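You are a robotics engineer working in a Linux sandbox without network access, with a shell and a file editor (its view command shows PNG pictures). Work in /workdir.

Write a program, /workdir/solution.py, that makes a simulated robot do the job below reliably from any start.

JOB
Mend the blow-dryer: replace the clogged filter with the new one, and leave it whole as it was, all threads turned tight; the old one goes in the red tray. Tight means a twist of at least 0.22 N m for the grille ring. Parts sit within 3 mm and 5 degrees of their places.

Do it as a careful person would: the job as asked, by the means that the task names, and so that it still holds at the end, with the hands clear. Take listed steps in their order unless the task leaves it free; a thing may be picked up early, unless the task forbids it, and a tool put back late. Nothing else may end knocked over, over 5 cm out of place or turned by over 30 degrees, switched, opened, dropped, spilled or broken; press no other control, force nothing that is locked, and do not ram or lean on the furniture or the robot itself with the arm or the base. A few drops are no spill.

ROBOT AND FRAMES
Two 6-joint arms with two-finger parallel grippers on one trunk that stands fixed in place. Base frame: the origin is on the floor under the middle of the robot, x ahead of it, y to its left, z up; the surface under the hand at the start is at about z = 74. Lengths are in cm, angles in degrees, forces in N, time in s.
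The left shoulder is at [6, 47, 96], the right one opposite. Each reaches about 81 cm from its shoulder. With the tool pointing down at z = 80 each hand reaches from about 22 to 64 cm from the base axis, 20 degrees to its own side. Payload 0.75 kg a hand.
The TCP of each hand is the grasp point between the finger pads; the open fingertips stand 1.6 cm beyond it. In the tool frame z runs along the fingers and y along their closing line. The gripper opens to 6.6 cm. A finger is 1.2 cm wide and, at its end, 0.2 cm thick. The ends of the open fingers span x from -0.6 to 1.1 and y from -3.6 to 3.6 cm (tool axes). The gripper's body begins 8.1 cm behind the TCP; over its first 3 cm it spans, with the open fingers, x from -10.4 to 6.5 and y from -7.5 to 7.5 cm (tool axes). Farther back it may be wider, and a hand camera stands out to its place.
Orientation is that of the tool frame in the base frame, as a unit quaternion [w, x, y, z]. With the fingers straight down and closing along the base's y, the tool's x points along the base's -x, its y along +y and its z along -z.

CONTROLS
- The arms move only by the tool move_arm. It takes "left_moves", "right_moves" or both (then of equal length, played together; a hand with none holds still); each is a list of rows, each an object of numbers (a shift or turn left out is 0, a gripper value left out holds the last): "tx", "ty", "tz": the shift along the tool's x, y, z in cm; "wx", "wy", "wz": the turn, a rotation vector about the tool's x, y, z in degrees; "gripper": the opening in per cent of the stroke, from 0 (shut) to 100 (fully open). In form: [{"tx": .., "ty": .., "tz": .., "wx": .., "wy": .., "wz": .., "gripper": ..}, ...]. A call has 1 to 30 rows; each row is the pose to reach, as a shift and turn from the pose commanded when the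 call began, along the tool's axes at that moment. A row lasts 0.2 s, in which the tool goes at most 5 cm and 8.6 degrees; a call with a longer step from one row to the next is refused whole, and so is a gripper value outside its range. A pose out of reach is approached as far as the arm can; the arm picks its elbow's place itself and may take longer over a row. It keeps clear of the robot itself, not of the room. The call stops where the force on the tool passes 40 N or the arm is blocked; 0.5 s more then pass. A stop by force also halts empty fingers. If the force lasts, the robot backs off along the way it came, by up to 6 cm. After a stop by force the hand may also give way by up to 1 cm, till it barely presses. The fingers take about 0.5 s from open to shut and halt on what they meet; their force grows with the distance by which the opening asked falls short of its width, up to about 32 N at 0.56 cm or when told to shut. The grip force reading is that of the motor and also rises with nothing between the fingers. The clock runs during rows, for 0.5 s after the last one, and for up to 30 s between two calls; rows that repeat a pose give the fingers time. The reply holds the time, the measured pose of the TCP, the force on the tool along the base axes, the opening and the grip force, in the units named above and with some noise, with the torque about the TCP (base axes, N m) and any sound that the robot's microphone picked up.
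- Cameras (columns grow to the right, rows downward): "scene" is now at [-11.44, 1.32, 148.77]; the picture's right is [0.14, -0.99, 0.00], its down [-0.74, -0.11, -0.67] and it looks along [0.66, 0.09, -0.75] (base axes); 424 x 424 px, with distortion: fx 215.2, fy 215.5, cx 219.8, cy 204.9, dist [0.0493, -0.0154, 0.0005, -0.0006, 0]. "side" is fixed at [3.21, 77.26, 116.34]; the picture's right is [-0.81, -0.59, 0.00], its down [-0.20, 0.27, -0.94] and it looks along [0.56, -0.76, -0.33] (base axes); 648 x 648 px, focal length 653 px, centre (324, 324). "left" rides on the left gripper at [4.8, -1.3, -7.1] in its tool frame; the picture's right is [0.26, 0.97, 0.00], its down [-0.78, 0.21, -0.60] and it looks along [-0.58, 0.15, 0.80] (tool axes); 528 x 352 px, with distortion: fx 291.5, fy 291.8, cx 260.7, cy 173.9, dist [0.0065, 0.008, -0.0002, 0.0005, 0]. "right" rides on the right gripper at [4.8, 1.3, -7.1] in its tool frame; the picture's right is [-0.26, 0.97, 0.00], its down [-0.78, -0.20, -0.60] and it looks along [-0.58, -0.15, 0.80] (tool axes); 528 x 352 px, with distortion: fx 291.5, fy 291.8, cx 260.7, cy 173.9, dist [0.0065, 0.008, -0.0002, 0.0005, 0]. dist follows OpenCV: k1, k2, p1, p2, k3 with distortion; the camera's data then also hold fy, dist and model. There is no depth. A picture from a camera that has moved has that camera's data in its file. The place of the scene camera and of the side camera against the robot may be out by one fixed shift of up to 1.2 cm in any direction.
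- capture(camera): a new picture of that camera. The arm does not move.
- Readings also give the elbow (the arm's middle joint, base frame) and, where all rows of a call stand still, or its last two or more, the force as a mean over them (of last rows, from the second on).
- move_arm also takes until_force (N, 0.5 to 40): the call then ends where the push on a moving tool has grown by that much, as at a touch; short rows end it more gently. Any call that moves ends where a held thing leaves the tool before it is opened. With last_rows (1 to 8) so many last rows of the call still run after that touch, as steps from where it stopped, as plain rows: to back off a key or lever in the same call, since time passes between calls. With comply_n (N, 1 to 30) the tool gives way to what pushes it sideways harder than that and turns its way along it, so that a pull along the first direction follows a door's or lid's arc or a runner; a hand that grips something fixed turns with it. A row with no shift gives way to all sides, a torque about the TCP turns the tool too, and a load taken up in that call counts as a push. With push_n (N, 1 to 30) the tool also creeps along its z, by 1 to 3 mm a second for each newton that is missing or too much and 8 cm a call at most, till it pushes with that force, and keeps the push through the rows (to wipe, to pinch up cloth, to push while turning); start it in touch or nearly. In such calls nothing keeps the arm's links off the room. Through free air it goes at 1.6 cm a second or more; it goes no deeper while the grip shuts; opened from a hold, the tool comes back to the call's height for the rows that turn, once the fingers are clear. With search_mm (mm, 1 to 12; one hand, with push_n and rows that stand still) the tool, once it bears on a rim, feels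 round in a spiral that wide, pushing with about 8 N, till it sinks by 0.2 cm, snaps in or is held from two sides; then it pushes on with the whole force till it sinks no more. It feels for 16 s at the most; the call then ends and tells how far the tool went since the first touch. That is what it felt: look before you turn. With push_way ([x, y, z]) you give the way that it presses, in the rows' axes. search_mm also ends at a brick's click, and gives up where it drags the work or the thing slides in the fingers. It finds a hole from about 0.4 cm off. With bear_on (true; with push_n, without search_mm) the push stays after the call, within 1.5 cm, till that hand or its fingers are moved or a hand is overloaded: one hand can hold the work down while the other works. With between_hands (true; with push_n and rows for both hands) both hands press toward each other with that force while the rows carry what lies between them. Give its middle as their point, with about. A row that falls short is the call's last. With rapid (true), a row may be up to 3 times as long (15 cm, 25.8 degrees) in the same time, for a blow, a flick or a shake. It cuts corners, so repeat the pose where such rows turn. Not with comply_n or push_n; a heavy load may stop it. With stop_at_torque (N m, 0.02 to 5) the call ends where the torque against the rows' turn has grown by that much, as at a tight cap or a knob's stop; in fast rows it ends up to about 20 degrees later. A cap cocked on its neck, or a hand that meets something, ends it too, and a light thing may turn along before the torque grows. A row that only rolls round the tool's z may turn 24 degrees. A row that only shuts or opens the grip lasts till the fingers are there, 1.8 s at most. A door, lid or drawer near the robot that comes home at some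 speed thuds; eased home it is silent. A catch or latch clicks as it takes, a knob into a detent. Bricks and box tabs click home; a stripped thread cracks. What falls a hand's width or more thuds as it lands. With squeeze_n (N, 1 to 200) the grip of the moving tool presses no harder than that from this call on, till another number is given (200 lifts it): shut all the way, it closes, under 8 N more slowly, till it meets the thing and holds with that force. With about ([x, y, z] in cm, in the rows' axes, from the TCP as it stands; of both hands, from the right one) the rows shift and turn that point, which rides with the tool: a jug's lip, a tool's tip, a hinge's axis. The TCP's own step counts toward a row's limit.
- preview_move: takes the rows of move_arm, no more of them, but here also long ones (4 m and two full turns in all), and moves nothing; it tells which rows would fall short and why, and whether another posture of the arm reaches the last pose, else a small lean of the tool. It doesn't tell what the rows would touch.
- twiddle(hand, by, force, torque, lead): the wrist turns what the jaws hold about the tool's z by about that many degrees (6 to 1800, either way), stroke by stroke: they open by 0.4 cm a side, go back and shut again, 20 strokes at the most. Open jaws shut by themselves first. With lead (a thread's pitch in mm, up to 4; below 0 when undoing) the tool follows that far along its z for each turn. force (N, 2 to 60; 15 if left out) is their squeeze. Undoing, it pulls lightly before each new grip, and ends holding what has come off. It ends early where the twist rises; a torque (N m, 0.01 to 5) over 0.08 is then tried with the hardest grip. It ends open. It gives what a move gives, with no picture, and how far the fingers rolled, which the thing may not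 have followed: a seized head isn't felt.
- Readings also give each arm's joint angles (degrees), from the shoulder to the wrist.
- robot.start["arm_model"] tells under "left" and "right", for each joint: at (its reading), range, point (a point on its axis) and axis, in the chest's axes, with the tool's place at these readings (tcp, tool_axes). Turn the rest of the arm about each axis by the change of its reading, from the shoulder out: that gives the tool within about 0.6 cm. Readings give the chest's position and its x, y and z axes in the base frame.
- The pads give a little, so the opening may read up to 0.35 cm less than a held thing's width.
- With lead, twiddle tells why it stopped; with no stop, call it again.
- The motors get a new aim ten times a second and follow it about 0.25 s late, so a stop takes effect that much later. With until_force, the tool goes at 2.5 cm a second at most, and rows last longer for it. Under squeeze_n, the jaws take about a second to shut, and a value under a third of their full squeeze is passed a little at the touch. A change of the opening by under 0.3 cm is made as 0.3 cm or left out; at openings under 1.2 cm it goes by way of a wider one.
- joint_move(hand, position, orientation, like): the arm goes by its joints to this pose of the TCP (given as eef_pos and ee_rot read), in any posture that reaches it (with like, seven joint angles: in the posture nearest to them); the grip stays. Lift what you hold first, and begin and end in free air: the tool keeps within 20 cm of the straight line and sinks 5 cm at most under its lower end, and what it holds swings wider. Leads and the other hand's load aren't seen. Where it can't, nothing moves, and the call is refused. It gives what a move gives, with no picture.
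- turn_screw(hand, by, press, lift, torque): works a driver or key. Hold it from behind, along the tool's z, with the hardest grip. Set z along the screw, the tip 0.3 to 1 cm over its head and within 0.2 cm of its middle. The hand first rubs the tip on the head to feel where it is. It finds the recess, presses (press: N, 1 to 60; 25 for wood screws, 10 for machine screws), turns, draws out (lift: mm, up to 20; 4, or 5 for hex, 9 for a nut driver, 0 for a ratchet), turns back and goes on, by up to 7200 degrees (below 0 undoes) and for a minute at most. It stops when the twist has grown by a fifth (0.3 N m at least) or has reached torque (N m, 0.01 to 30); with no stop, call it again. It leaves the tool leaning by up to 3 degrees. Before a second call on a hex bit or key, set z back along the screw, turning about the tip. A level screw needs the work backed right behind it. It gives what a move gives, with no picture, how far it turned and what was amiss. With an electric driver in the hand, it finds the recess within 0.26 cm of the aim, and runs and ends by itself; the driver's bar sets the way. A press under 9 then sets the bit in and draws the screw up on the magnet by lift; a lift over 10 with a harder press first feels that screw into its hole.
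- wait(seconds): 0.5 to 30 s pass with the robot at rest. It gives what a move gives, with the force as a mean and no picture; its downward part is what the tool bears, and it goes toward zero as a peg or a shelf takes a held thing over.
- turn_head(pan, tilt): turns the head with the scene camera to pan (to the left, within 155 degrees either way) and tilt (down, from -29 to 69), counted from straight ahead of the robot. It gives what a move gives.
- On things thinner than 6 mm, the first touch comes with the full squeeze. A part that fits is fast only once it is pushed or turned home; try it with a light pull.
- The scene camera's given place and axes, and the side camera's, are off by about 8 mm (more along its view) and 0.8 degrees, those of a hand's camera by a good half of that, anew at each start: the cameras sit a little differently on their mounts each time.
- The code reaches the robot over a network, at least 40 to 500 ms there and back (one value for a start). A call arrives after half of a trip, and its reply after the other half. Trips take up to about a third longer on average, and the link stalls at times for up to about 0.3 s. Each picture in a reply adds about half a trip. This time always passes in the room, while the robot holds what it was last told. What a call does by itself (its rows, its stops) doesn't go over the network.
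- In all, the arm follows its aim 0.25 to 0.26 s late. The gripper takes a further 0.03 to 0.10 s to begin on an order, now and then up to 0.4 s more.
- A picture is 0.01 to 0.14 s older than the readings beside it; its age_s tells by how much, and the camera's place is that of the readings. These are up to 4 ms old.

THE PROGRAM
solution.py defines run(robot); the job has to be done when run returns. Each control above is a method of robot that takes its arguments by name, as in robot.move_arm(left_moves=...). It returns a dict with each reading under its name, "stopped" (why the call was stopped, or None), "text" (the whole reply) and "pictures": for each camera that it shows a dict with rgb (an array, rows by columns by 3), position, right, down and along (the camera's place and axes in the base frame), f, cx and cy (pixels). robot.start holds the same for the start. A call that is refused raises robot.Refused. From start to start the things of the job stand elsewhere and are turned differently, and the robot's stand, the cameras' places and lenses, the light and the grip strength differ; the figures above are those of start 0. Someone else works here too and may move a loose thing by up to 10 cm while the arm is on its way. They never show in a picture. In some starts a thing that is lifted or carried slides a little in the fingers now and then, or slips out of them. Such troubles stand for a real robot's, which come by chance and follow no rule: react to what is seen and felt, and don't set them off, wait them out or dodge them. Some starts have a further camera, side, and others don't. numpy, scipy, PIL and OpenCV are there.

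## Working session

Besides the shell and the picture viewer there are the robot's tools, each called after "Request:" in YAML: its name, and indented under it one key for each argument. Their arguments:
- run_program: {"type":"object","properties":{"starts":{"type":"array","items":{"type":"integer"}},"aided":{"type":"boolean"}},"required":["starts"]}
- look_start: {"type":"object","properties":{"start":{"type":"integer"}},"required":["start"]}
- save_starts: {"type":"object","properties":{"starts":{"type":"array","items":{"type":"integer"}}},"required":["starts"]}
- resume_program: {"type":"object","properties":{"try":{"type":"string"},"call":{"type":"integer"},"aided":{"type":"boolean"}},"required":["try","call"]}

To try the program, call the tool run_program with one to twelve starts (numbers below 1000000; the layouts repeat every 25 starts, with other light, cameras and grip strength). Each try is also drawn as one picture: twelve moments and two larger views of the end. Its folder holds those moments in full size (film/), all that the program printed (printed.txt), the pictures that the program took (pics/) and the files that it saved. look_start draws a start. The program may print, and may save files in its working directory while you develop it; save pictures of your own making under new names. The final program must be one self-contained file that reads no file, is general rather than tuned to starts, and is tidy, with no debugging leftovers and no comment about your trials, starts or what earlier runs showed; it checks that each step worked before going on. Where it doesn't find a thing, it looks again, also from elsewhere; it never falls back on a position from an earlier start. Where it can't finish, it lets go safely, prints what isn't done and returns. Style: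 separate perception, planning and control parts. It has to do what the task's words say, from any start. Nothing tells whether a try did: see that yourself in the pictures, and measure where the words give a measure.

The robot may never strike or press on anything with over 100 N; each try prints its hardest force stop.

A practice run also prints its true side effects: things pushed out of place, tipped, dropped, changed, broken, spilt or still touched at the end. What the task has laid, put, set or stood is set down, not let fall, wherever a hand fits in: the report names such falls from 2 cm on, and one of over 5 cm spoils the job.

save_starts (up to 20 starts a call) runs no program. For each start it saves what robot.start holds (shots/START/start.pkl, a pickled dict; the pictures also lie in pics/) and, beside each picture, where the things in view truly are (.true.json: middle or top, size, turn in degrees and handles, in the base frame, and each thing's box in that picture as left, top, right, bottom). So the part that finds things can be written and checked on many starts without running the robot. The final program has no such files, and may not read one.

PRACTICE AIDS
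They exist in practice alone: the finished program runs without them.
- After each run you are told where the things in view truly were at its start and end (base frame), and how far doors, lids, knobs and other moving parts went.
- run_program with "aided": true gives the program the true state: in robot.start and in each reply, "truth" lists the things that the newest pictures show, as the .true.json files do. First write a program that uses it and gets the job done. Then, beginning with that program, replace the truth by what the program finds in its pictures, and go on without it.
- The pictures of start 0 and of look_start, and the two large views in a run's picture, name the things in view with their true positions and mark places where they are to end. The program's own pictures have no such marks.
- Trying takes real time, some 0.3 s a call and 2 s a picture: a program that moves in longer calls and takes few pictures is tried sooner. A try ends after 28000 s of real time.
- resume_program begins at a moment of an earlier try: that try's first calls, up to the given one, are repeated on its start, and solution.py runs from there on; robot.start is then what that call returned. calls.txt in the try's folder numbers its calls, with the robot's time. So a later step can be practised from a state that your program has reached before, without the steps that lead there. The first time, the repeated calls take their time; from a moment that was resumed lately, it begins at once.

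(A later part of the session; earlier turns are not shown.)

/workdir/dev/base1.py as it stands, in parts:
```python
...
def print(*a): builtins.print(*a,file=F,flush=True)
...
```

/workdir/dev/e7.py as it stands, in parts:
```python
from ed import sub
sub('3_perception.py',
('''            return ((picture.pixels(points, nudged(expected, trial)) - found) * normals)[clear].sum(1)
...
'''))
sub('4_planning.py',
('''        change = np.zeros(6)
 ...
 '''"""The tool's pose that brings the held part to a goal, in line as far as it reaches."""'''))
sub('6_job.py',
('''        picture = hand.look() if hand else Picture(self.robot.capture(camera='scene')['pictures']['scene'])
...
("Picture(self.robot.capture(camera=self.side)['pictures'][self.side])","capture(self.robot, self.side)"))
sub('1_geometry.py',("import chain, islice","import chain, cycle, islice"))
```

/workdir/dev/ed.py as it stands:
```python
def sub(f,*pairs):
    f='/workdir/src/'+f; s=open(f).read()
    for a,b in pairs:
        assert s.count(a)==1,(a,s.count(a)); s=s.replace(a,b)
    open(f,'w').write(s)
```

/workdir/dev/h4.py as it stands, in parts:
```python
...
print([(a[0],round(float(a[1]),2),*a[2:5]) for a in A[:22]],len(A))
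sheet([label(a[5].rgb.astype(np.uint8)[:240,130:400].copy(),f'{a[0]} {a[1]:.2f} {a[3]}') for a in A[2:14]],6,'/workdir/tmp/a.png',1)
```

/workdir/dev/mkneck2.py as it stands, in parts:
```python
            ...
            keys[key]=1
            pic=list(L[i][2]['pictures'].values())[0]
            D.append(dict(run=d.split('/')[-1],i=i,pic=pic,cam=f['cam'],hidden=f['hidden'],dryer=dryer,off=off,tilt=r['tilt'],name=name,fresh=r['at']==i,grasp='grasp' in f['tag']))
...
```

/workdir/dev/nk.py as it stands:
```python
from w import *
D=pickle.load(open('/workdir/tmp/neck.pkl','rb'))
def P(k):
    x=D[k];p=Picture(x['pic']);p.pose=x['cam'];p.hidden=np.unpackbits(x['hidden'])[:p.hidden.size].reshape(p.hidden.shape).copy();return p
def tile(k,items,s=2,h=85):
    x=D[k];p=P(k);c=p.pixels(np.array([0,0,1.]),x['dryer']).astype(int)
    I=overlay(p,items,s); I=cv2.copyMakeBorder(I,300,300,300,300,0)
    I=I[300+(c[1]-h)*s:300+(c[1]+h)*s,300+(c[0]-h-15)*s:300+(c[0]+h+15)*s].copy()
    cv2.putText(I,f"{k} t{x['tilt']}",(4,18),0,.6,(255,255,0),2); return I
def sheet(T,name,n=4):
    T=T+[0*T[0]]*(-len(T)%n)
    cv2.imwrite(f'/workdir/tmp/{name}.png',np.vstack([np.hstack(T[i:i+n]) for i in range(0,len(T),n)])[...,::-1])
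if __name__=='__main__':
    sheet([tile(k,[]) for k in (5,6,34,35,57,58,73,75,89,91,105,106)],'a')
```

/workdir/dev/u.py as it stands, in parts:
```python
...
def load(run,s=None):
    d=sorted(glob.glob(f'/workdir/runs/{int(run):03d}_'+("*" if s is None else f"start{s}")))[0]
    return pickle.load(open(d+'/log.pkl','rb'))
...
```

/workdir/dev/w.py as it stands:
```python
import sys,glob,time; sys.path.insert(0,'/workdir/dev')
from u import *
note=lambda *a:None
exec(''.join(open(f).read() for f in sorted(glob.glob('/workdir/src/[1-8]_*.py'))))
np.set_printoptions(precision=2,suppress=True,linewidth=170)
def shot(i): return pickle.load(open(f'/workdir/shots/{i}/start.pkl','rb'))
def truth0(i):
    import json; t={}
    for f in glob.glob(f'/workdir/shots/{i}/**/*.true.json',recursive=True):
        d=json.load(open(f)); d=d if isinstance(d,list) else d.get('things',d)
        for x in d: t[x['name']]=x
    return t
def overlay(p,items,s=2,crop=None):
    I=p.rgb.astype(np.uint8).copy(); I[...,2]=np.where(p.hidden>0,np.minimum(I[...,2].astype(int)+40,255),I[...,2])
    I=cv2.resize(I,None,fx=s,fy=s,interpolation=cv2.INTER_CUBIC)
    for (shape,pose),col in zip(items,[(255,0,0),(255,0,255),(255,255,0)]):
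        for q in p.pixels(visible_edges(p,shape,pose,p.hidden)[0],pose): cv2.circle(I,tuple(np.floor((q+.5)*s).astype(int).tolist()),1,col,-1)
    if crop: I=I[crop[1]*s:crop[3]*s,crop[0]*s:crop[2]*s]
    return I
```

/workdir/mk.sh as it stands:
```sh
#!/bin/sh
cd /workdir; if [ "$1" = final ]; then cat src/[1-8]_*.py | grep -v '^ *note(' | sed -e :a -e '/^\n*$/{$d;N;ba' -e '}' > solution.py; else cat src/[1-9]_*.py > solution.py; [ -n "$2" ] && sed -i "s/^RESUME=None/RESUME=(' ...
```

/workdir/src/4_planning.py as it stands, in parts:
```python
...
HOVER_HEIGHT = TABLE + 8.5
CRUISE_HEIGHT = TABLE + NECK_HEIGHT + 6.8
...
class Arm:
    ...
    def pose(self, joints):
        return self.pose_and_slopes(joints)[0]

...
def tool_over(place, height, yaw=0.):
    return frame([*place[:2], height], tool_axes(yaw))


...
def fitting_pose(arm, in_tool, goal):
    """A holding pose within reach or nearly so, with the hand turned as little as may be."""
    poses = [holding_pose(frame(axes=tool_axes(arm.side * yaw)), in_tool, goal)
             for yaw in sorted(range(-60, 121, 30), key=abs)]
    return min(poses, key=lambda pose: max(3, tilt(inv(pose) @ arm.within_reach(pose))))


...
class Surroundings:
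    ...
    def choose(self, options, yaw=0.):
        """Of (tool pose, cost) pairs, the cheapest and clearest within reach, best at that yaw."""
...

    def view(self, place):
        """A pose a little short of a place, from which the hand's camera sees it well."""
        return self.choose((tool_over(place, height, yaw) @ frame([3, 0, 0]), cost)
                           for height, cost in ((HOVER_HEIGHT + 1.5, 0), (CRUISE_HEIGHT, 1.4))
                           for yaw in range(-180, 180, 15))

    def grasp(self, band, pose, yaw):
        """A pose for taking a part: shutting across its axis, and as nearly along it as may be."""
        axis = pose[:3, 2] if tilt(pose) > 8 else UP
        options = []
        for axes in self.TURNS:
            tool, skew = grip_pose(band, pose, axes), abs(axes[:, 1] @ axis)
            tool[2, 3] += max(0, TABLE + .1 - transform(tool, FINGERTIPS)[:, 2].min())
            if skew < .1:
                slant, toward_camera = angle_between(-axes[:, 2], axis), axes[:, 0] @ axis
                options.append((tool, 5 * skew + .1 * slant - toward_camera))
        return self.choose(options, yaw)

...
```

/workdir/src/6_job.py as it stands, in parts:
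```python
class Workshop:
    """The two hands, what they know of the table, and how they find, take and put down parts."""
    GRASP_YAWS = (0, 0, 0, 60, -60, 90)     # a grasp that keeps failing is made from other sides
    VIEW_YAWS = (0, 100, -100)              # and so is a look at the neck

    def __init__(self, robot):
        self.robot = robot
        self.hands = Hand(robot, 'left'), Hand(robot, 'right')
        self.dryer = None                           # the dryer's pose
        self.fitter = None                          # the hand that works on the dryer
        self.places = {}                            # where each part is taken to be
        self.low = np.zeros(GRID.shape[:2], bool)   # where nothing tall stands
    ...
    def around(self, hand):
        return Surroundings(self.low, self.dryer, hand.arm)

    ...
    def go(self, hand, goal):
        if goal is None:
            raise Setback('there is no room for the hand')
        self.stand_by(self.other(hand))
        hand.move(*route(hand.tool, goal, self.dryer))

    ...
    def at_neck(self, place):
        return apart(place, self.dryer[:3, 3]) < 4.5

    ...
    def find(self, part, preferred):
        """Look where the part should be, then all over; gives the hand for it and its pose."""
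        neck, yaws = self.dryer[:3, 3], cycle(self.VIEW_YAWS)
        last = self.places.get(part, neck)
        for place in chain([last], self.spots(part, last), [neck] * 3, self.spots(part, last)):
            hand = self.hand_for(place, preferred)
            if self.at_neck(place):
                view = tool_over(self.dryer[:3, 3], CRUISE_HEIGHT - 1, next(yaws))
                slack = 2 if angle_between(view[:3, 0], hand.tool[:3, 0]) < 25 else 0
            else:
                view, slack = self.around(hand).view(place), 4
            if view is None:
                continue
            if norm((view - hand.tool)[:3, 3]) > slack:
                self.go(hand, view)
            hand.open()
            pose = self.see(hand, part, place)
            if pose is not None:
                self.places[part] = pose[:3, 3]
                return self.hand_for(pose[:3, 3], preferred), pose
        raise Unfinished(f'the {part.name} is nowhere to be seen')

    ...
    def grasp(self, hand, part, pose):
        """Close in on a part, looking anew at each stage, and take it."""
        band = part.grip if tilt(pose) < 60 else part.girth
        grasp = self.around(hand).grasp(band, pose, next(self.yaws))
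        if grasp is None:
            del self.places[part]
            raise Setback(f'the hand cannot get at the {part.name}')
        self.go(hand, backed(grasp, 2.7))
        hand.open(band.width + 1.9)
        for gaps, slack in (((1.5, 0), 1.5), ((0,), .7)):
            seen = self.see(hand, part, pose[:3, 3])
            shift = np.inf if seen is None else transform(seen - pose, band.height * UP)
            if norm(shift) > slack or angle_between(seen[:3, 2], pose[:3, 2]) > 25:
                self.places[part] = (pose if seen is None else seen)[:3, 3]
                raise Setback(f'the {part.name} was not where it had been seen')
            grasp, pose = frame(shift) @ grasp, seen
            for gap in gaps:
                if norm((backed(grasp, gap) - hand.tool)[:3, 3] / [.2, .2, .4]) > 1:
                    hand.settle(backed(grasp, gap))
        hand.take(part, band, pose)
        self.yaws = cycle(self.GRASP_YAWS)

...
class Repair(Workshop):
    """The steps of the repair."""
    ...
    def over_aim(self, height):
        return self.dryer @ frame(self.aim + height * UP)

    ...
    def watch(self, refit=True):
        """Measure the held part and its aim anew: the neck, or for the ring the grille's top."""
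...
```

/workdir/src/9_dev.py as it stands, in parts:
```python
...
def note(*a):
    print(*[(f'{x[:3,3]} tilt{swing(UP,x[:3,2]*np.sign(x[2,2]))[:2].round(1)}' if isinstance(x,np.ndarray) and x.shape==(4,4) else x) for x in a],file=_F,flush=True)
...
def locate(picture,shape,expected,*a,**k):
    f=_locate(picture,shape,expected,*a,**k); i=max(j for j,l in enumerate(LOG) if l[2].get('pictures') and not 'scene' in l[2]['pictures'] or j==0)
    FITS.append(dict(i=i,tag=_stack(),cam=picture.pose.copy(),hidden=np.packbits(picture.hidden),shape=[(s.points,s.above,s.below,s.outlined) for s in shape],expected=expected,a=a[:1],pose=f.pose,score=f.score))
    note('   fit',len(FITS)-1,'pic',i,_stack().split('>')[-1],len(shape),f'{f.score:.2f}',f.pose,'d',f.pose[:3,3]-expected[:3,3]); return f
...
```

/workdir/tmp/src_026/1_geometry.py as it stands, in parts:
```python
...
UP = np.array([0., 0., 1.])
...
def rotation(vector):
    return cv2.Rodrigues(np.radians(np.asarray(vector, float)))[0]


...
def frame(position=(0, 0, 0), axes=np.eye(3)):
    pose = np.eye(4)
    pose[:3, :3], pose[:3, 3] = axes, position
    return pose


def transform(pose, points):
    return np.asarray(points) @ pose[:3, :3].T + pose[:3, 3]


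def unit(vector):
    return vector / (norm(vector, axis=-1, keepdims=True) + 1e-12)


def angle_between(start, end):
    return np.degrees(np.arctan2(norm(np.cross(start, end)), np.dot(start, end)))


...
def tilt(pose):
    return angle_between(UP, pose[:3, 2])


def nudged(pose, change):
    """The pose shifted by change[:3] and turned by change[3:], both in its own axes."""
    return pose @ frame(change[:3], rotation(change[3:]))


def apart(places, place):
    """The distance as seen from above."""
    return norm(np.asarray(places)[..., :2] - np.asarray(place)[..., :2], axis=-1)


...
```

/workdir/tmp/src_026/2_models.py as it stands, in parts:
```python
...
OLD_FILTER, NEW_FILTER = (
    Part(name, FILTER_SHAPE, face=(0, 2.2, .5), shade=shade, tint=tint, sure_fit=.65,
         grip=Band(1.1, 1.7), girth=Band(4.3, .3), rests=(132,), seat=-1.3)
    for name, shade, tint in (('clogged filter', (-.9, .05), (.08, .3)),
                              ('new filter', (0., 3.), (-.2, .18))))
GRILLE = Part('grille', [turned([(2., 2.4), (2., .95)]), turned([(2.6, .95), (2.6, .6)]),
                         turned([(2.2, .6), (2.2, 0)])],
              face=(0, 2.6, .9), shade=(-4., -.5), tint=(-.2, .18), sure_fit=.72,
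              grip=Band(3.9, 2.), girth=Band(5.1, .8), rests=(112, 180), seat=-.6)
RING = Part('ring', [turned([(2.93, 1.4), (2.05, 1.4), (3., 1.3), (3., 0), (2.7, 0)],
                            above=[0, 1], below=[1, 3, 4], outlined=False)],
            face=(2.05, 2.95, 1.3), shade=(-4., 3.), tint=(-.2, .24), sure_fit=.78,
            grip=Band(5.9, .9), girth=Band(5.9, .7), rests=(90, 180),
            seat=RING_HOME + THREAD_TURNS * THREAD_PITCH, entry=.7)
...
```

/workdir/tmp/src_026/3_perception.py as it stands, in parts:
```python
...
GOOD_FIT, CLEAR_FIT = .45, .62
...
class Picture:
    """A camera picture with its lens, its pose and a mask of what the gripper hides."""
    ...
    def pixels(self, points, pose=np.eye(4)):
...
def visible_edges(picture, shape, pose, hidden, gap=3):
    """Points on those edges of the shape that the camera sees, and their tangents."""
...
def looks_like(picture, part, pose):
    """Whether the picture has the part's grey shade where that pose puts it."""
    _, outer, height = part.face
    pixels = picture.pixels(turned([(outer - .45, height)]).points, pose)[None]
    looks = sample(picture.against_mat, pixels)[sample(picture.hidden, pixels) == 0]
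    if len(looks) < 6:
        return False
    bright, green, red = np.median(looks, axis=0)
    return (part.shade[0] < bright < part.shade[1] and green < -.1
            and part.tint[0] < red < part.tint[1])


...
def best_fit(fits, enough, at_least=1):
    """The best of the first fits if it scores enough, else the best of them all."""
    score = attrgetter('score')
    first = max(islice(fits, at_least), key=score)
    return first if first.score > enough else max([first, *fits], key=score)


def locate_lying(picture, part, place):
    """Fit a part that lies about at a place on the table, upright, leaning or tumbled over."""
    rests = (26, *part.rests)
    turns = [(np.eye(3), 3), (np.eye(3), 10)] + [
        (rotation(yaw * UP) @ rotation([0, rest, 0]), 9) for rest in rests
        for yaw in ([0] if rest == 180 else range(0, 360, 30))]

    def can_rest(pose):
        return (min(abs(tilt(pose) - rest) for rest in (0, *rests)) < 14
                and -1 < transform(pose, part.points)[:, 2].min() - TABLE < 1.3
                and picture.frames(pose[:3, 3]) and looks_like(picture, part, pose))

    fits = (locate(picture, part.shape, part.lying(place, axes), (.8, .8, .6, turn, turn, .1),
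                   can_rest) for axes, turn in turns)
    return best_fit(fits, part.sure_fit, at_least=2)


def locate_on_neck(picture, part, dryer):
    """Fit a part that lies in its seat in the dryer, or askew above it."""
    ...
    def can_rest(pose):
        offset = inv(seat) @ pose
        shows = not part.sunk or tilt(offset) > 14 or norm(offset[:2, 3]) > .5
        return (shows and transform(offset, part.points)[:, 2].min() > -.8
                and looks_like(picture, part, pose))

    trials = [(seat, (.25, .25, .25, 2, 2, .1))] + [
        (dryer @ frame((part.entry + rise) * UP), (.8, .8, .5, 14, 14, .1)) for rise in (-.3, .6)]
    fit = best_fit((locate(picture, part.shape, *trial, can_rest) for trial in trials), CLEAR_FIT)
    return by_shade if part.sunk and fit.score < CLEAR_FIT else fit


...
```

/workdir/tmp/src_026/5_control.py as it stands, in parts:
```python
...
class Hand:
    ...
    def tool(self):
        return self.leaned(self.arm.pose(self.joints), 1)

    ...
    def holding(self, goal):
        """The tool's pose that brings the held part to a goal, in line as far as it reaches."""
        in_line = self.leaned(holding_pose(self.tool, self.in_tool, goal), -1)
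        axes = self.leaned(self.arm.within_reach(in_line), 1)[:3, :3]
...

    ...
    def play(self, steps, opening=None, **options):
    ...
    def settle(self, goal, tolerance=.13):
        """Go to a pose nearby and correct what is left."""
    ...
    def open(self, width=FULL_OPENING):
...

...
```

```bash
cd /workdir/dev && cp -r ../src ../tmp/src_033 && cat > t3.py <<'E'
from w import *
D=pickle.load(open('/workdir/tmp/neck2.pkl','rb'))
def P(k):
    x=D[k];p=Picture(x['pic']);p.pose=x['cam'];p.hidden=np.unpackbits(x['hidden'])[:p.hidden.size].reshape(p.hidden.shape).copy();return p
import multiprocessing as mp
def job(k):
    x=D[k];p=P(k);dryer=x['dryer'];part={'black grille':GRILLE,'new filter':NEW_FILTER,'clogged filter':OLD_FILTER}[x['name']]
    seat = dryer @ frame(part.seat * UP)
    def can_rest(pose):
        offset = inv(seat) @ pose
        shows = not part.sunk or tilt(offset) > 14 or norm(offset[:2, 3]) > .5
        return shows and offset[2, 3] > -.8 and looks_like(p, part, pose)
    t=time.time()
    trials = [(seat, (.25, .25, .25, 2, 2, .1))] + [(dryer @ frame((part.entry + rise) * UP), (.8, .8, .5, 14, 14, .1)) for rise in (-.3, .6)]
    trials += [(dryer @ frame((part.entry -.3) * UP, rotation(yaw*UP)@rotation([0,35,0])), (.8, .8, .5, 9, 9, .1)) for yaw in range(0,360,30)]
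    fits=[locate(p,part.shape,*tr,can_rest) for tr in trials]
    return k,fits,time.time()-t
if __name__=='__main__':
    cv2.setNumThreads(1)
    R=mp.Pool(2).map(job,range(len(D)))
    for k,fits,t in R:
        x=D[k];b=max(fits,key=lambda f:f.score);o=inv(x['dryer'])@b.pose
        print(k,x['name'][:3],'' if norm(x['off'])<5 else 'AWAY','%.2f %.2f %.2f'%(fits[0].score,max(f.score for f in fits[:3]),b.score),o[:3,3].round(1),round(tilt(o)),end=' | ')
E
time python t3.py | sed 's/  */ /g'
```

```text
0 bla AWAY 0.00 0.00 0.00 [-0. 0. -0.6] 0 | 1 bla 0.77 0.77 0.77 [-0. 0. -0.5] 1 | 2 bla 0.82 0.82 0.84 [-0.1 0. -0.8] 3 | 3 bla 0.75 0.77 0.78 [-0.1 0. -0.6] 3 | 4 bla 0.76 0.79 0.79 [-0. 0. -0.6] 1 | 5 bla AWAY 0.00 0.00 0.00 [ 0. -0. -0.6] 0 | 6 bla AWAY 0.00 0.00 0.00 [ 0. 0. -0.6] 0 | 7 bla AWAY 0.00 0.00 0.00 [ 0. 0. -0.6] 0 | 8 bla 0.70 0.70 0.70 [-0.1 0.2 -0.7] 2 | 9 bla 0.65 0.67 0.67 [-0.1 0.1 -0.7] 2 | 10 bla 0.63 0.65 0.65 [-0.1 0.1 -0.6] 3 | 11 clo 0.00 0.56 0.61 [-0.1 -0. -0.1] 38 | 12 clo 0.00 0.43 0.55 [-0.1 -0. -0.2] 45 | 13 bla 0.67 0.67 0.67 [-0. 0.1 -0.7] 3 | 14 bla 0.80 0.80 0.81 [-0.1 0. -0.6] 0 | 15 bla 0.77 0.77 0.77 [-0.1 0.1 -0.6] 1 | 16 clo 0.00 0.51 0.54 [-0.7 -0.2 0.2] 10 | 17 bla 0.70 0.71 0.71 [-0.1 0.1 -0.8] 1 | 18 bla 0.81 0.81 0.81 [-0.1 0. -0.6] 1 | 19 bla 0.72 0.72 0.72 [-0.1 -0. -0.7] 1 | 20 clo 0.00 0.39 0.40 [ 0.2 0.3 -0.9] 17 | 21 bla 0.78 0.78 0.78 [-0.1 0.1 -0.6] 1 | 22 clo 0.30 0.45 0.53 [-0.5 -0. -1.4] 25 | 23 bla 0.86 0.86 0.86 [-0.2 0.2 -0.6] 1 | 24 bla 0.72 0.73 0.73 [-0.1 0.2 -0.7] 2 | 25 clo 0.00 0.54 0.69 [ 0. 0. -0.1] 39 | 26 new 0.00 0.54 0.59 [-0. -0. -0.] 37 | 27 bla 0.72 0.72 0.73 [-0.2 0.1 -0.7] 3 | 28 bla 0.73 0.73 0.74 [-0.2 0.2 -0.7] 2 | 29 clo 0.00 0.51 0.53 [-0. -0. -0.2] 51 | 30 bla 0.83 0.83 0.83 [-0.1 0. -0.6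] 1 | 31 bla 0.77 0.78 0.78 [-0.1 0.1 -0.7] 0 | 32 clo 0.00 0.56 0.56 [-0.1 -0. 0. ] 47 | 33 bla 0.79 0.79 0.79 [-0.1 0.2 -0.7] 2 | 34 bla 0.68 0.68 0.68 [-0.1 0.1 -0.8] 0 | 35 clo 0.00 0.52 0.62 [-0.1 -0. -0. ] 47 | 36 bla 0.84 0.85 0.87 [-0.2 0.1 -0.7] 2 | 37 bla 0.73 0.75 0.75 [ 0.1 0. -0.6] 2 | 38 bla 0.71 0.71 0.71 [-0.3 0.1 -0.7] 0 | 39 clo 0.00 0.48 0.49 [-0.4 -0. -1.5] 24 | 40 bla 0.69 0.69 0.70 [-0.2 0.2 -0.6] 2 | 41 clo 0.00 0.51 0.63 [-0. -0. -0.2] 47 | 42 new 0.00 0.00 0.62 [ 0. -0. -0.] 33 | 43 bla 0.85 0.85 0.85 [-0.2 0.1 -0.7] 1 | 44 clo 0.00 0.57 0.62 [-0.8 -0.2 0.3] 10 | 45 bla 0.80 0.80 0.80 [-0.1 0.2 -0.6] 1 | 
real	0m45.338s
user	1m27.204s
sys	0m0.487s
```

```bash
cd /workdir/dev && cat > t4.py <<'E'
from w import *
import collections
R=collections.defaultdict(list)
for d in sorted(glob.glob('/workdir/runs/0[123]*')):
    try: F=pickle.load(open(d+'/fits.pkl','rb'))
    except Exception: continue
    if not any('locate_lying' in f.get('tag','') for f in F): continue
    L=pickle.load(open(d+'/log.pkl','rb'))
    T={};TT=[]
    for l in L:
        for t in l[2].get('truth') or []: T[t['name']]=dict(t,at=len(TT))
        TT.append(dict(T))
    by=collections.defaultdict(list)
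    for f in F:
        if 'locate_lying' in f['tag']: by[f['i']].append(f)
    for i,fs in by.items():
        f=max(fs,key=lambda f:f['score'])
        name='grille ring' if len(f['shape'])==1 else 'black grille' if abs(f['shape'][0][0][0,0]-2)<.1 else 'new filter' if 'put_in' in f['tag'] else 'clogged filter'
        if f['score']<.45 or name not in TT[i]: continue
        r=TT[i][name];c=transform(f['pose'],(.7 if name=='grille ring' else 1.2)*UP)
        ok=apart(c,r['centre'])<4 and r['centre'][2]<82
        tl=tilt(f['pose']); cls='up' if tl<14 else 'lean' if tl<45 else 'flip' if tl>160 else 'edge'
        R[name,cls,('true' if abs(tl-r['tilt'])<20 else 'wrongtilt') if ok else 'FALSE'].append((round(f['score'],2),d[-12:],i))
for k in sorted(R):
    s=sorted(x[0] for x in R[k]); print(k,len(s),s[:5],'..',s[len(s)//2],'..',s[-5:], max(R[k])[1:] if k[2]!='true' else min(R[k])[1:])
E
time python t4.py | sed 's/np.float64//g; s/[()]//g'
```

```text
'black grille', 'lean', 'wrongtilt' 1 [0.6] .. 0.6 .. [0.6] '033_start406', 145
'black grille', 'up', 'true' 430 [0.53, 0.54, 0.54, 0.54, 0.58] .. 0.84 .. [0.92, 0.92, 0.92, 0.92, 0.93] '022_start136', 160
'clogged filter', 'edge', 'FALSE' 1 [0.55] .. 0.55 .. [0.55] '/017_start21', 111
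'clogged filter', 'edge', 'wrongtilt' 1 [0.91] .. 0.91 .. [0.91] 's/013_start1', 234
'clogged filter', 'up', 'true' 455 [0.64, 0.65, 0.66, 0.67, 0.68] .. 0.84 .. [0.9, 0.91, 0.91, 0.92, 0.93] 's/013_start1', 237
'grille ring', 'edge', 'FALSE' 103 [0.45, 0.45, 0.46, 0.46, 0.46] .. 0.59 .. [0.94, 0.94, 0.94, 0.94, 0.94] '033_start477', 259
'grille ring', 'edge', 'true' 7 [0.46, 0.47, 0.52, 0.53, 0.55] .. 0.53 .. [0.52, 0.53, 0.55, 0.55, 0.79] '/017_start21', 238
'grille ring', 'flip', 'true' 12 [0.61, 0.62, 0.62, 0.65, 0.69] .. 0.74 .. [0.74, 0.75, 0.76, 0.76, 0.78] '/017_start21', 416
'grille ring', 'lean', 'FALSE' 5 [0.45, 0.47, 0.5, 0.52, 0.54] .. 0.5 .. [0.45, 0.47, 0.5, 0.52, 0.54] '033_start469', 549
'grille ring', 'up', 'FALSE' 3 [0.46, 0.46, 0.49] .. 0.46 .. [0.46, 0.46, 0.49] '/017_start21', 355
'grille ring', 'up', 'true' 452 [0.45, 0.47, 0.54, 0.57, 0.57] .. 0.84 .. [0.94, 0.95, 0.95, 0.95, 0.95] '023_start215', 319
'grille ring', 'up', 'wrongtilt' 4 [0.48, 0.52, 0.52, 0.65] .. 0.52 .. [0.48, 0.52, 0.52, 0.65] '/017_start21', 411
'new filter', 'edge', 'wrongtilt' 1 [0.9] .. 0.9 .. [0.9] 's/013_start1', 101
'new filter', 'up', 'true' 327 [0.62, 0.62, 0.65, 0.66, 0.67] .. 0.78 .. [0.88, 0.88, 0.88, 0.88, 0.88] '026_start436', 150
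real	0m6.784s
user	0m4.482s
sys	0m1.974s
```

```bash
cd /workdir/dev && cat > t5.py <<'E'
from w import *
import collections
out=[]
for d in sorted(glob.glob('/workdir/runs/0[123]*')):
    try: F=pickle.load(open(d+'/fits.pkl','rb'))
    except Exception: continue
    if not any('locate_lying' in f.get('tag','') for f in F): continue
    L=pickle.load(open(d+'/log.pkl','rb'))
    T={};TT=[]
    for l in L:
        for t in l[2].get('truth') or []: T[t['name']]=dict(t,at=len(TT))
        TT.append(dict(T))
    by=collections.defaultdict(list)
    for f in F:
        if 'locate_lying' in f['tag'] and len(f['shape'])==1: by[f['i']].append(f)
    keys=set()
    for i,fs in by.items():
        f=max(fs,key=lambda f:f['score'])
        if f['score']<.45 or not 45<tilt(f['pose'])<160: continue
        r=TT[i]['grille ring'];c=transform(f['pose'],.7*UP); ok=apart(c,r['centre'])<4 and r['centre'][2]<82
        key=tuple((c[:2]/6).round())
        if key in keys and not ok: continue
        keys.add(key)
        p=Picture(list(L[i][2]['pictures'].values())[0]);p.pose=f['cam'];p.hidden=np.unpackbits(f['hidden'])[:p.hidden.size].reshape(p.hidden.shape).copy()
        I=overlay(p,[(RING.shape,f['pose'])],1); q=p.pixels(c).astype(int); I=cv2.copyMakeBorder(I,200,200,200,200,0)[200+q[1]-110:200+q[1]+110,200+q[0]-120:200+q[0]+120].copy()
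        n=len(visible_edges(p,RING.shape,f['pose'],p.hidden)[0]); view=angle_between(f['pose'][:3,2],p.pose[:3,3]-c)
        cv2.putText(I,f"{'T' if ok else 'F'} {f['score']:.2f} n{n} v{view:.0f}",(4,18),0,.55,(255,255,0),2); out.append((ok,f['score'],I))
out.sort(key=lambda x:(-int(x[0]),-x[1])); T=[o[2] for o in out if o[2].shape==(220,240,3)][:24]; n=6
T=T+[0*T[0]]*(-len(T)%n)
cv2.imwrite('/workdir/tmp/a.png',np.vstack([np.hstack(T[i:i+n]) for i in range(0,len(T),n)])[...,::-1])
E
python t5.py
```

```text
(no output)
```

View /workdir/tmp/a.png

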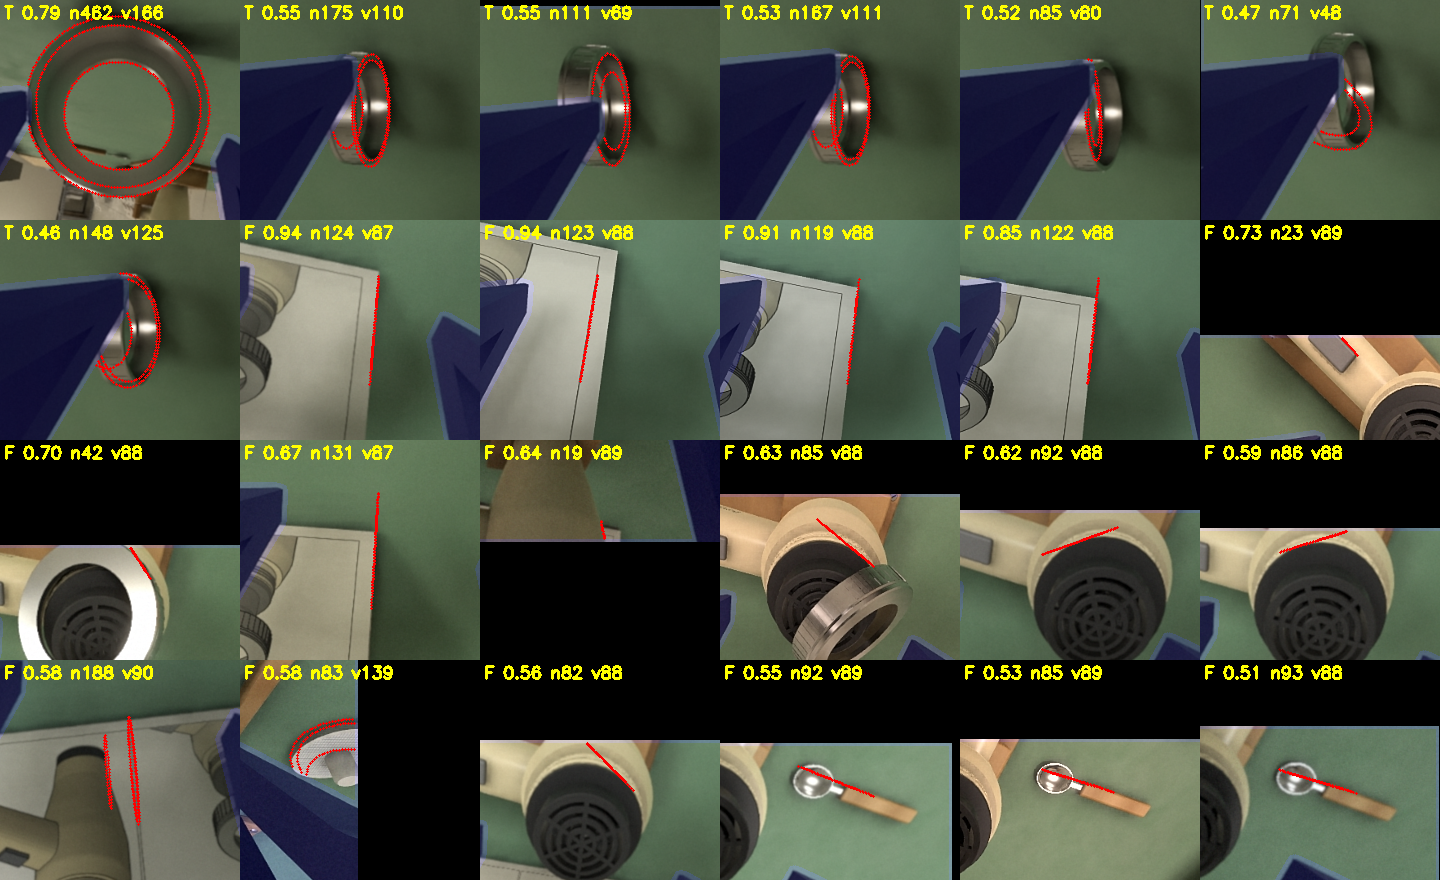

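```bash
cd /workdir/dev && cat > e.py <<'E'
from ed import sub
sub('1_geometry.py',('''def nudged(pose''','''def leanings(angle):
    """Axes that are tilted by an angle, to all sides."""
    return [rotation(yaw * UP) @ rotation([0, angle, 0])
            for yaw in range(0, 360, 30 if angle % 180 else 360)]


def nudged(pose'''))
sub('3_perception.py',
('''    """Whether the picture has the part's grey shade where that pose puts it."""
''','''    """Whether the picture has the part's grey shade where that pose puts it, not edge-on."""
'''),
('''    if len(looks) < 6:
''','''    if len(looks) < 6 or abs(unit((inv(pose) @ picture.pose)[:3, 3])[2]) < .25:
'''),
('''    turns = [(np.eye(3), 3), (np.eye(3), 10)] + [
        (rotation(yaw * UP) @ rotation([0, rest, 0]), 9) for rest in rests
        for yaw in ([0] if rest == 180 else range(0, 360, 30))]
''','''    turns = [(np.eye(3), 3), (np.eye(3), 10)]
    turns += [(axes, 9) for rest in rests for axes in leanings(rest)]
'''),
('''        return (shows and transform(offset, part.points)[:, 2].min() > -.8
                and looks_like(picture, part, pose))

    trials = [(seat, (.25, .25, .25, 2, 2, .1))] + [
        (dryer @ frame((part.entry + rise) * UP), (.8, .8, .5, 14, 14, .1)) for rise in (-.3, .6)]
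    fit = best_fit((locate(picture, part.shape, *trial, can_rest) for trial in trials), CLEAR_FIT)
    return by_shade if part.sunk and fit.score < CLEAR_FIT else fit
''','''        return shows and offset[2, 3] > -.8 and looks_like(picture, part, pose)

    perches = [(-.3, np.eye(3), 14), (.6, np.eye(3), 14)]
    perches += [(-.3, axes, 9) for axes in leanings(35) if not part.sunk]
    askew = (locate(picture, part.shape, dryer @ frame((part.entry + rise) * UP, axes),
                    (.8, .8, .5, turn, turn, .1), can_rest) for rise, axes, turn in perches)
    in_seat = locate(picture, part.shape, seat, (.25, .25, .25, 2, 2, .1), can_rest)
    fit = best_fit(chain([in_seat], askew), part.sure_fit)
    if fit.score > CLEAR_FIT:
        return fit
    return by_shade if part.sunk else in_seat
'''))
sub('4_planning.py',
('''    def view(self, place):
        """A pose a little short of a place, from which the hand's camera sees it well."""
        return self.choose((tool_over(place, height, yaw) @ frame([3, 0, 0]), cost)
                           for height, cost in ((HOVER_HEIGHT + 1.5, 0), (CRUISE_HEIGHT, 1.4))
                           for yaw in range(-180, 180, 15))
''','''    def view(self, place, yaw):
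        """A pose a little short of a place, from which the hand's camera sees it well."""
        options = [(tool_over(place, height, turn) @ frame([3, 0, 0]), cost)
                   for height, cost in ((HOVER_HEIGHT + 1.5, 0), (CRUISE_HEIGHT, 1.4))
                   for turn in range(-180, 180, 15)]
        return self.choose(options, yaw)
'''),
('''        """A pose for taking a part: shutting across its axis, and as nearly along it as may be."""
        axis = pose[:3, 2] if tilt(pose) > 8 else UP
''','''        """A pose for taking a part: shutting across its axis, and on the table nearly along it."""
        axis = pose[:3, 2] if tilt(pose) > 8 else UP
        approach = axis if pose[2, 3] < HOVER_HEIGHT else UP
'''),
('angle_between(-axes[:, 2], axis), axes','angle_between(-axes[:, 2], approach), axes'))
sub('6_job.py',
("# and so is a look at the neck","# and so is a look"),
("self.around(hand).view(place), 4","self.around(hand).view(place, next(yaws)), 4"),
("for gaps, slack in (((1.5, 0), 1.5), ((0,), .7)):","for gaps, slack in (((1.5, 0), 2.5 if self.at_neck(pose[:3, 3]) else 1.5), ((0,), .7)):"))
E
python e.py; cat > t6.py <<'E'
from nk import *
import multiprocessing as mp
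D2=pickle.load(open('/workdir/tmp/neck2.pkl','rb')); n1=len(D); D+=D2
def job(k):
    x=D[k];part={'black grille':GRILLE,'new filter':NEW_FILTER,'clogged filter':OLD_FILTER}.get(x.get('name'),RING)
    f=locate_on_neck(P(k),part,x['dryer']); return k,f
if __name__=='__main__':
    cv2.setNumThreads(1)
    for k,f in mp.Pool(2).map(job,range(len(D))):
        x=D[k];there=norm(x['off'])<5;t=tilt(inv(x['dryer'])@f.pose)
        if there!=(f.score>GOOD_FIT) or there and abs(t-x['tilt'])>6: print(k,x.get('name'),x['off'],x['tilt'],f.score,t)
E
time python t6.py
```

```text
74 None [0.6 1.7 0.2] 48 0.30701754385964913 2.5545593345733058
real	2m14.791s
user	4m21.238s
sys	0m2.040s
```

```bash
cd /workdir && cat > src/9_exp.py <<'E'

_insert=Repair.insert
_N={RING:1,GRILLE:1,NEW_FILTER:1}
def _exp(self):
    hand,part=self.fitter,self.fitter.part
    if not _N[part]: return _insert(self)
    _N[part]-=1
    rng=np.random.default_rng(int(abs(hand.tool[:3,3]).sum()*1000))
    off=rotation(rng.uniform(0,360)*UP)@[rng.uniform(.35,1.),0,0]
    self.aim=np.zeros(3)
    self.go(hand, fitting_pose(hand.arm, hand.in_tool, self.over_aim(part.entry + 2.2)))
    self.watch()
    hand.settle(frame(off)@hand.holding(self.over_aim(part.entry + 2.2)))
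    note('DEV DROP',part.name,off)
    hand.play([hand.command]*2,opening=hand.width+1)
Repair.insert=_exp
E
./mk.sh
```

```text
1718 solution.py
```

Request:
run_program:
  starts: [309,406,413,436,455,466,469,477]
  aided: true

```text
start 309: the program ran to its end; ended at 691 s after 381 calls; force stops 0; side effects: none; picture: runs/034_start309/film.png
truly, at the start (base frame, cm): new filter middle [58.7, 27.0, 75.2], turned -107.0 degrees; black grille middle [53.1, 15.0, 89.1], turned -90.0 degrees; grille ring middle [53.1, 15.0, 88.4], turned -90.0 degrees; scrap top [55.1, -13.0, 74.4], turned -90.0 degrees; wood-handled spoon middle [40.1, 11.0, 74.4], turned -82.0 degrees; cream dryer housing middle [53.1, 9.4, 81.7], turned -90.0 degrees; red tray middle [55.1, -13.0, 75.3], turned -90.0 degrees
truly, at the end (base frame, cm): new filter middle [53.3, 14.8, 88.7], turned -108.0 degrees; black grille middle [53.3, 14.8, 89.4], turned -124.0 degrees; grille ring middle [33.8, 30.0, 74.7], turned 114.0 degrees; clogged filter middle [31.6, -2.3, 75.2], turned -85.0 degrees; scrap top [55.1, -13.0, 74.4], turned -90.0 degrees; cream dryer housing middle [53.1, 9.4, 81.8], turned -91.0 degrees; wood-handled spoon middle [40.1, 11.0, 74.4], turned -82.0 degrees; red tray middle [55.1, -13.0, 75.3], turned -90.0 degrees
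Setback: the new filter slipped out of the fingers.
Setback: the grille slipped out of the fingers.
Setback: the ring slipped out of the fingers.
Setback: something lies where the part was to go.
Setback: the ring slipped out of the fingers.
Setback: the ring was not where it had been seen.
Setback: the ring was not where it had been seen.
Setback: the ring was not where it had been seen.
Setback: the ring was not where it had been seen.
Setback: the ring was not where it had been seen.
Setback: the ring was not where it had been seen.
Setback: the ring was not where it had been seen.
Setback: the ring was not where it had been seen.
Setback: the ring was not where it had been seen.
Setback: the ring was not where it had been seen.
Setback: the ring was not where it had been seen.
Setback: the left arm cannot go that way.
Setback: the ring was not where it had been seen.
Stopped: the ring did not get to its place. Not done: fit the grille and tighten the ring, put the clogged filter in the tray.

start 406: the program ran to its end; ended at 501 s after 362 calls; force stops 0; side effects: none; picture: runs/034_start406/film.png
truly, at the start (base frame, cm): new filter middle [54.9, 31.7, 75.2], turned 99.0 degrees; black grille middle [53.1, 15.0, 89.1], turned -90.0 degrees; grille ring middle [53.1, 15.0, 88.4], turned -90.0 degrees; scrap top [55.1, -13.0, 74.4], turned -90.0 degrees; cream dryer housing middle [53.1, 9.4, 81.7], turned -90.0 degrees; wood-handled spoon middle [40.1, 11.0, 74.4], turned -82.0 degrees; red tray middle [55.1, -13.0, 75.3], turned -90.0 degrees
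truly, at the end (base frame, cm): new filter middle [53.1, 14.8, 88.7], turned 100.0 degrees; black grille middle [53.1, 14.7, 89.4], turned -156.0 degrees; grille ring middle [53.2, 14.7, 88.7], turned 41.0 degrees; clogged filter middle [56.1, -13.1, 75.6], turned -87.0 degrees; scrap top [55.1, -13.0, 74.4], turned -90.0 degrees; cream dryer housing middle [53.1, 9.3, 81.8], turned -91.0 degrees; wood-handled spoon middle [40.1, 11.0, 74.4], turned -82.0 degrees; red tray middle [55.1, -13.0, 75.3], turned -90.0 degrees
Setback: the new filter slipped out of the fingers.
Setback: the grille slipped out of the fingers.
Setback: the ring slipped out of the fingers.
The dryer is mended, and the clogged filter lies in the tray.

start 413: the program ran to its end; ended at 543 s after 311 calls; force stops 0; side effects: none; picture: runs/034_start413/film.png
truly, at the start (base frame, cm): new filter middle [26.5, 28.1, 75.2], turned 38.0 degrees; black grille middle [48.1, 20.0, 89.1], turned -90.0 degrees; grille ring middle [48.1, 20.0, 88.4], turned -90.0 degrees; scrap top [50.1, -8.0, 74.4], turned -90.0 degrees; cream dryer housing middle [48.1, 14.4, 81.7], turned -90.0 degrees; red tray middle [50.1, -8.0, 75.3], turned -90.0 degrees; wood-handled spoon middle [35.1, 16.0, 74.4], turned -82.0 degrees
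truly, at the end (base frame, cm): new filter middle [48.2, 19.7, 88.7], turned 32.0 degrees; black grille middle [48.2, 19.6, 89.4], turned -174.0 degrees; grille ring middle [48.1, 19.7, 88.7], turned -98.0 degrees; clogged filter middle [49.2, -8.0, 75.6], turned -89.0 degrees; scrap top [50.1, -8.0, 74.4], turned -90.0 degrees; cream dryer housing middle [48.1, 14.3, 81.8], turned -90.0 degrees; wood-handled spoon middle [35.1, 16.0, 74.4], turned -82.0 degrees; leaflet middle [68.5, 26.5, 87.3], turned -89.0 degrees; red tray middle [50.1, -8.0, 75.3], turned -90.0 degrees
Setback: the new filter slipped out of the fingers.
Setback: the grille slipped out of the fingers.
Setback: the ring slipped out of the fingers.
The dryer is mended, and the clogged filter lies in the tray.

start 436: the program ran to its end; ended at 669 s after 393 calls; force stops 0; side effects: none; picture: runs/034_start436/film.png
truly, at the start (base frame, cm): new filter middle [52.7, 35.5, 75.2], turned -11.0 degrees; black grille middle [53.1, 15.0, 89.1], turned -90.0 degrees; grille ring middle [53.1, 15.0, 88.4], turned -90.0 degrees; scrap top [55.1, -13.0, 74.4], turned -90.0 degrees; wood-handled spoon middle [40.1, 11.0, 74.4], turned -82.0 degrees; cream dryer housing middle [53.1, 9.4, 81.7], turned -90.0 degrees; red tray middle [55.1, -13.0, 75.3], turned -90.0 degrees
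truly, at the end (base frame, cm): new filter middle [53.1, 14.7, 88.7], turned 4.0 degrees; black grille middle [53.1, 14.7, 89.4], turned 140.0 degrees; grille ring middle [53.1, 14.7, 88.7], turned -32.0 degrees; clogged filter middle [54.4, -13.3, 75.6], turned -159.0 degrees; scrap top [55.2, -12.9, 74.4], turned -90.0 degrees; cream dryer housing middle [53.1, 9.4, 81.8], turned -90.0 degrees; wood-handled spoon middle [40.1, 11.0, 74.4], turned -82.0 degrees; red tray middle [55.2, -12.9, 75.3], turned -90.0 degrees
Setback: the new filter slipped out of the fingers.
Setback: the grille slipped out of the fingers.
Setback: the ring slipped out of the fingers.
Setback: the ring was not where it had been seen.
The dryer is mended, and the clogged filter lies in the tray.

start 455: the program ran to its end; ended at 805 s after 387 calls; force stops 0; side effects: none; picture: runs/034_start455/film.png
truly, at the start (base frame, cm): new filter middle [42.8, 24.8, 75.2], turned -15.0 degrees; black grille middle [48.1, 10.0, 89.1], turned -90.0 degrees; grille ring middle [48.1, 10.0, 88.4], turned -90.0 degrees; scrap top [50.1, -18.0, 74.4], turned -90.0 degrees; cream dryer housing middle [48.1, 4.4, 81.7], turned -90.0 degrees; red tray middle [50.1, -18.0, 75.3], turned -90.0 degrees; wood-handled spoon middle [35.1, 6.0, 74.4], turned -82.0 degrees
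truly, at the end (base frame, cm): new filter middle [46.5, 9.2, 89.5], turned -88.0 degrees; black grille middle [33.0, 32.7, 75.2], turned -90.0 degrees; grille ring middle [41.9, 20.8, 74.7], turned 49.0 degrees; clogged filter middle [31.0, -3.0, 75.2], turned -90.0 degrees; scrap top [50.1, -18.0, 74.4], turned -90.0 degrees; red tray middle [50.1, -18.0, 75.3], turned -90.0 degrees; cream dryer housing middle [48.1, 4.4, 81.8], turned -90.0 degrees; wood-handled spoon middle [35.1, 6.0, 74.4], turned -82.0 degrees
Setback: the new filter slipped out of the fingers.
Setback: the hand cannot get at the new filter.
Setback: the new filter was not where it had been seen.
Setback: the left arm cannot go that way.
Setback: the new filter was not where it had been seen.
Setback: the left arm cannot go that way.
Setback: the new filter was not where it had been seen.
Setback: the new filter was not where it had been seen.
Setback: the new filter was not where it had been seen.
Setback: the new filter was not where it had been seen.
Setback: the new filter was not where it had been seen.
Setback: the new filter was not where it had been seen.
Setback: the new filter was not where it had been seen.
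Setback: the new filter was not where it had been seen.
Setback: the left arm cannot go that way.
Setback: the new filter was not where it had been seen.
Stopped: the new filter did not get to its place. Not done: put in the new filter, fit the grille and tighten the ring, put the clogged filter in the tray.

start 466: the program ran to its end; ended at 626 s after 390 calls; force stops 0; side effects: none; picture: runs/034_start466/film.png
truly, at the start (base frame, cm): new filter middle [48.0, 21.6, 75.2], turned 98.0 degrees; black grille middle [48.1, 10.0, 89.1], turned -90.0 degrees; grille ring middle [48.1, 10.0, 88.4], turned -90.0 degrees; scrap top [50.1, -18.0, 74.4], turned -90.0 degrees; cream dryer housing middle [48.1, 4.4, 81.7], turned -90.0 degrees; wood-handled spoon middle [35.1, 6.0, 74.4], turned -82.0 degrees; red tray middle [50.1, -18.0, 75.3], turned -90.0 degrees; leaflet middle [68.8, 12.7, 87.3], turned -86.0 degrees
truly, at the end (base frame, cm): new filter middle [48.7, 9.6, 88.7], turned 97.0 degrees; black grille middle [48.7, 9.7, 89.4], turned -47.0 degrees; grille ring middle [48.7, 9.7, 88.7], turned 91.0 degrees; clogged filter middle [49.0, -17.8, 75.6], turned -79.0 degrees; scrap top [50.1, -18.0, 74.4], turned -90.0 degrees; red tray middle [50.1, -18.0, 75.3], turned -90.0 degrees; cream dryer housing middle [48.2, 4.3, 81.8], turned -92.0 degrees; wood-handled spoon middle [35.1, 6.0, 74.4], turned -82.0 degrees
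Setback: the new filter slipped out of the fingers.
Setback: the grille slipped out of the fingers.
Setback: the grille was not where it had been seen.
Setback: the fingers missed the grille.
Setback: the ring slipped out of the fingers.
The dryer is mended, and the clogged filter lies in the tray.

start 469: the program ran to its end; ended at 559 s after 337 calls; force stops 0; side effects: none; picture: runs/034_start469/film.png
truly, at the start (base frame, cm): new filter middle [41.1, 20.1, 75.2], turned 22.0 degrees; black grille middle [53.1, 15.0, 89.1], turned -90.0 degrees; grille ring middle [53.1, 15.0, 88.4], turned -90.0 degrees; scrap top [55.1, -13.0, 74.4], turned -90.0 degrees; cream dryer housing middle [53.1, 9.4, 81.7], turned -90.0 degrees; wood-handled spoon middle [40.1, 11.0, 74.4], turned -82.0 degrees; leaflet middle [74.0, 23.8, 87.3], turned -80.0 degrees; red tray middle [55.1, -13.0, 75.3], turned -90.0 degrees
truly, at the end (base frame, cm): new filter middle [53.2, 14.6, 88.7], turned -6.0 degrees; black grille middle [53.2, 14.7, 89.4], turned -175.0 degrees; grille ring middle [53.2, 14.7, 88.7], turned -162.0 degrees; clogged filter middle [55.2, -13.7, 75.6], turned -168.0 degrees; scrap top [55.1, -13.0, 74.4], turned -90.0 degrees; cream dryer housing middle [53.1, 9.3, 81.8], turned -91.0 degrees; wood-handled spoon middle [40.1, 11.0, 74.4], turned -82.0 degrees; red tray middle [55.1, -13.0, 75.3], turned -90.0 degrees
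Setback: the new filter slipped out of the fingers.
Setback: the grille slipped out of the fingers.
Setback: the ring slipped out of the fingers.
The dryer is mended, and the clogged filter lies in the tray.

start 477: the program ran to its end; ended at 580 s after 360 calls; force stops 0; side effects: none; picture: runs/034_start477/film.png
truly, at the start (base frame, cm): new filter middle [31.8, 30.4, 75.2], turned 17.0 degrees; black grille middle [48.1, 10.0, 89.1], turned -90.0 degrees; grille ring middle [48.1, 10.0, 88.4], turned -90.0 degrees; scrap top [50.1, -18.0, 74.4], turned -90.0 degrees; cream dryer housing middle [48.1, 4.4, 81.7], turned -90.0 degrees; wood-handled spoon middle [35.1, 6.0, 74.4], turned -82.0 degrees; red tray middle [50.1, -18.0, 75.3], turned -90.0 degrees
truly, at the end (base frame, cm): new filter middle [48.2, 9.7, 88.7], turned 18.0 degrees; black grille middle [48.2, 9.7, 89.4], turned 90.0 degrees; grille ring middle [48.2, 9.7, 88.7], turned -97.0 degrees; clogged filter middle [49.6, -19.2, 75.6], turned -92.0 degrees; scrap top [50.1, -18.0, 74.4], turned -90.0 degrees; red tray middle [50.1, -18.0, 75.3], turned -90.0 degrees; cream dryer housing middle [48.1, 4.3, 81.8], turned -90.0 degrees; wood-handled spoon middle [35.1, 6.0, 74.4], turned -82.0 degrees
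Setback: the ring slipped out of the fingers.
Setback: the new filter slipped out of the fingers.
Setback: the grille slipped out of the fingers.
Setback: the ring slipped out of the fingers.
Setback: the ring slipped out of the fingers.
The dryer is mended, and the clogged filter lies in the tray.
```

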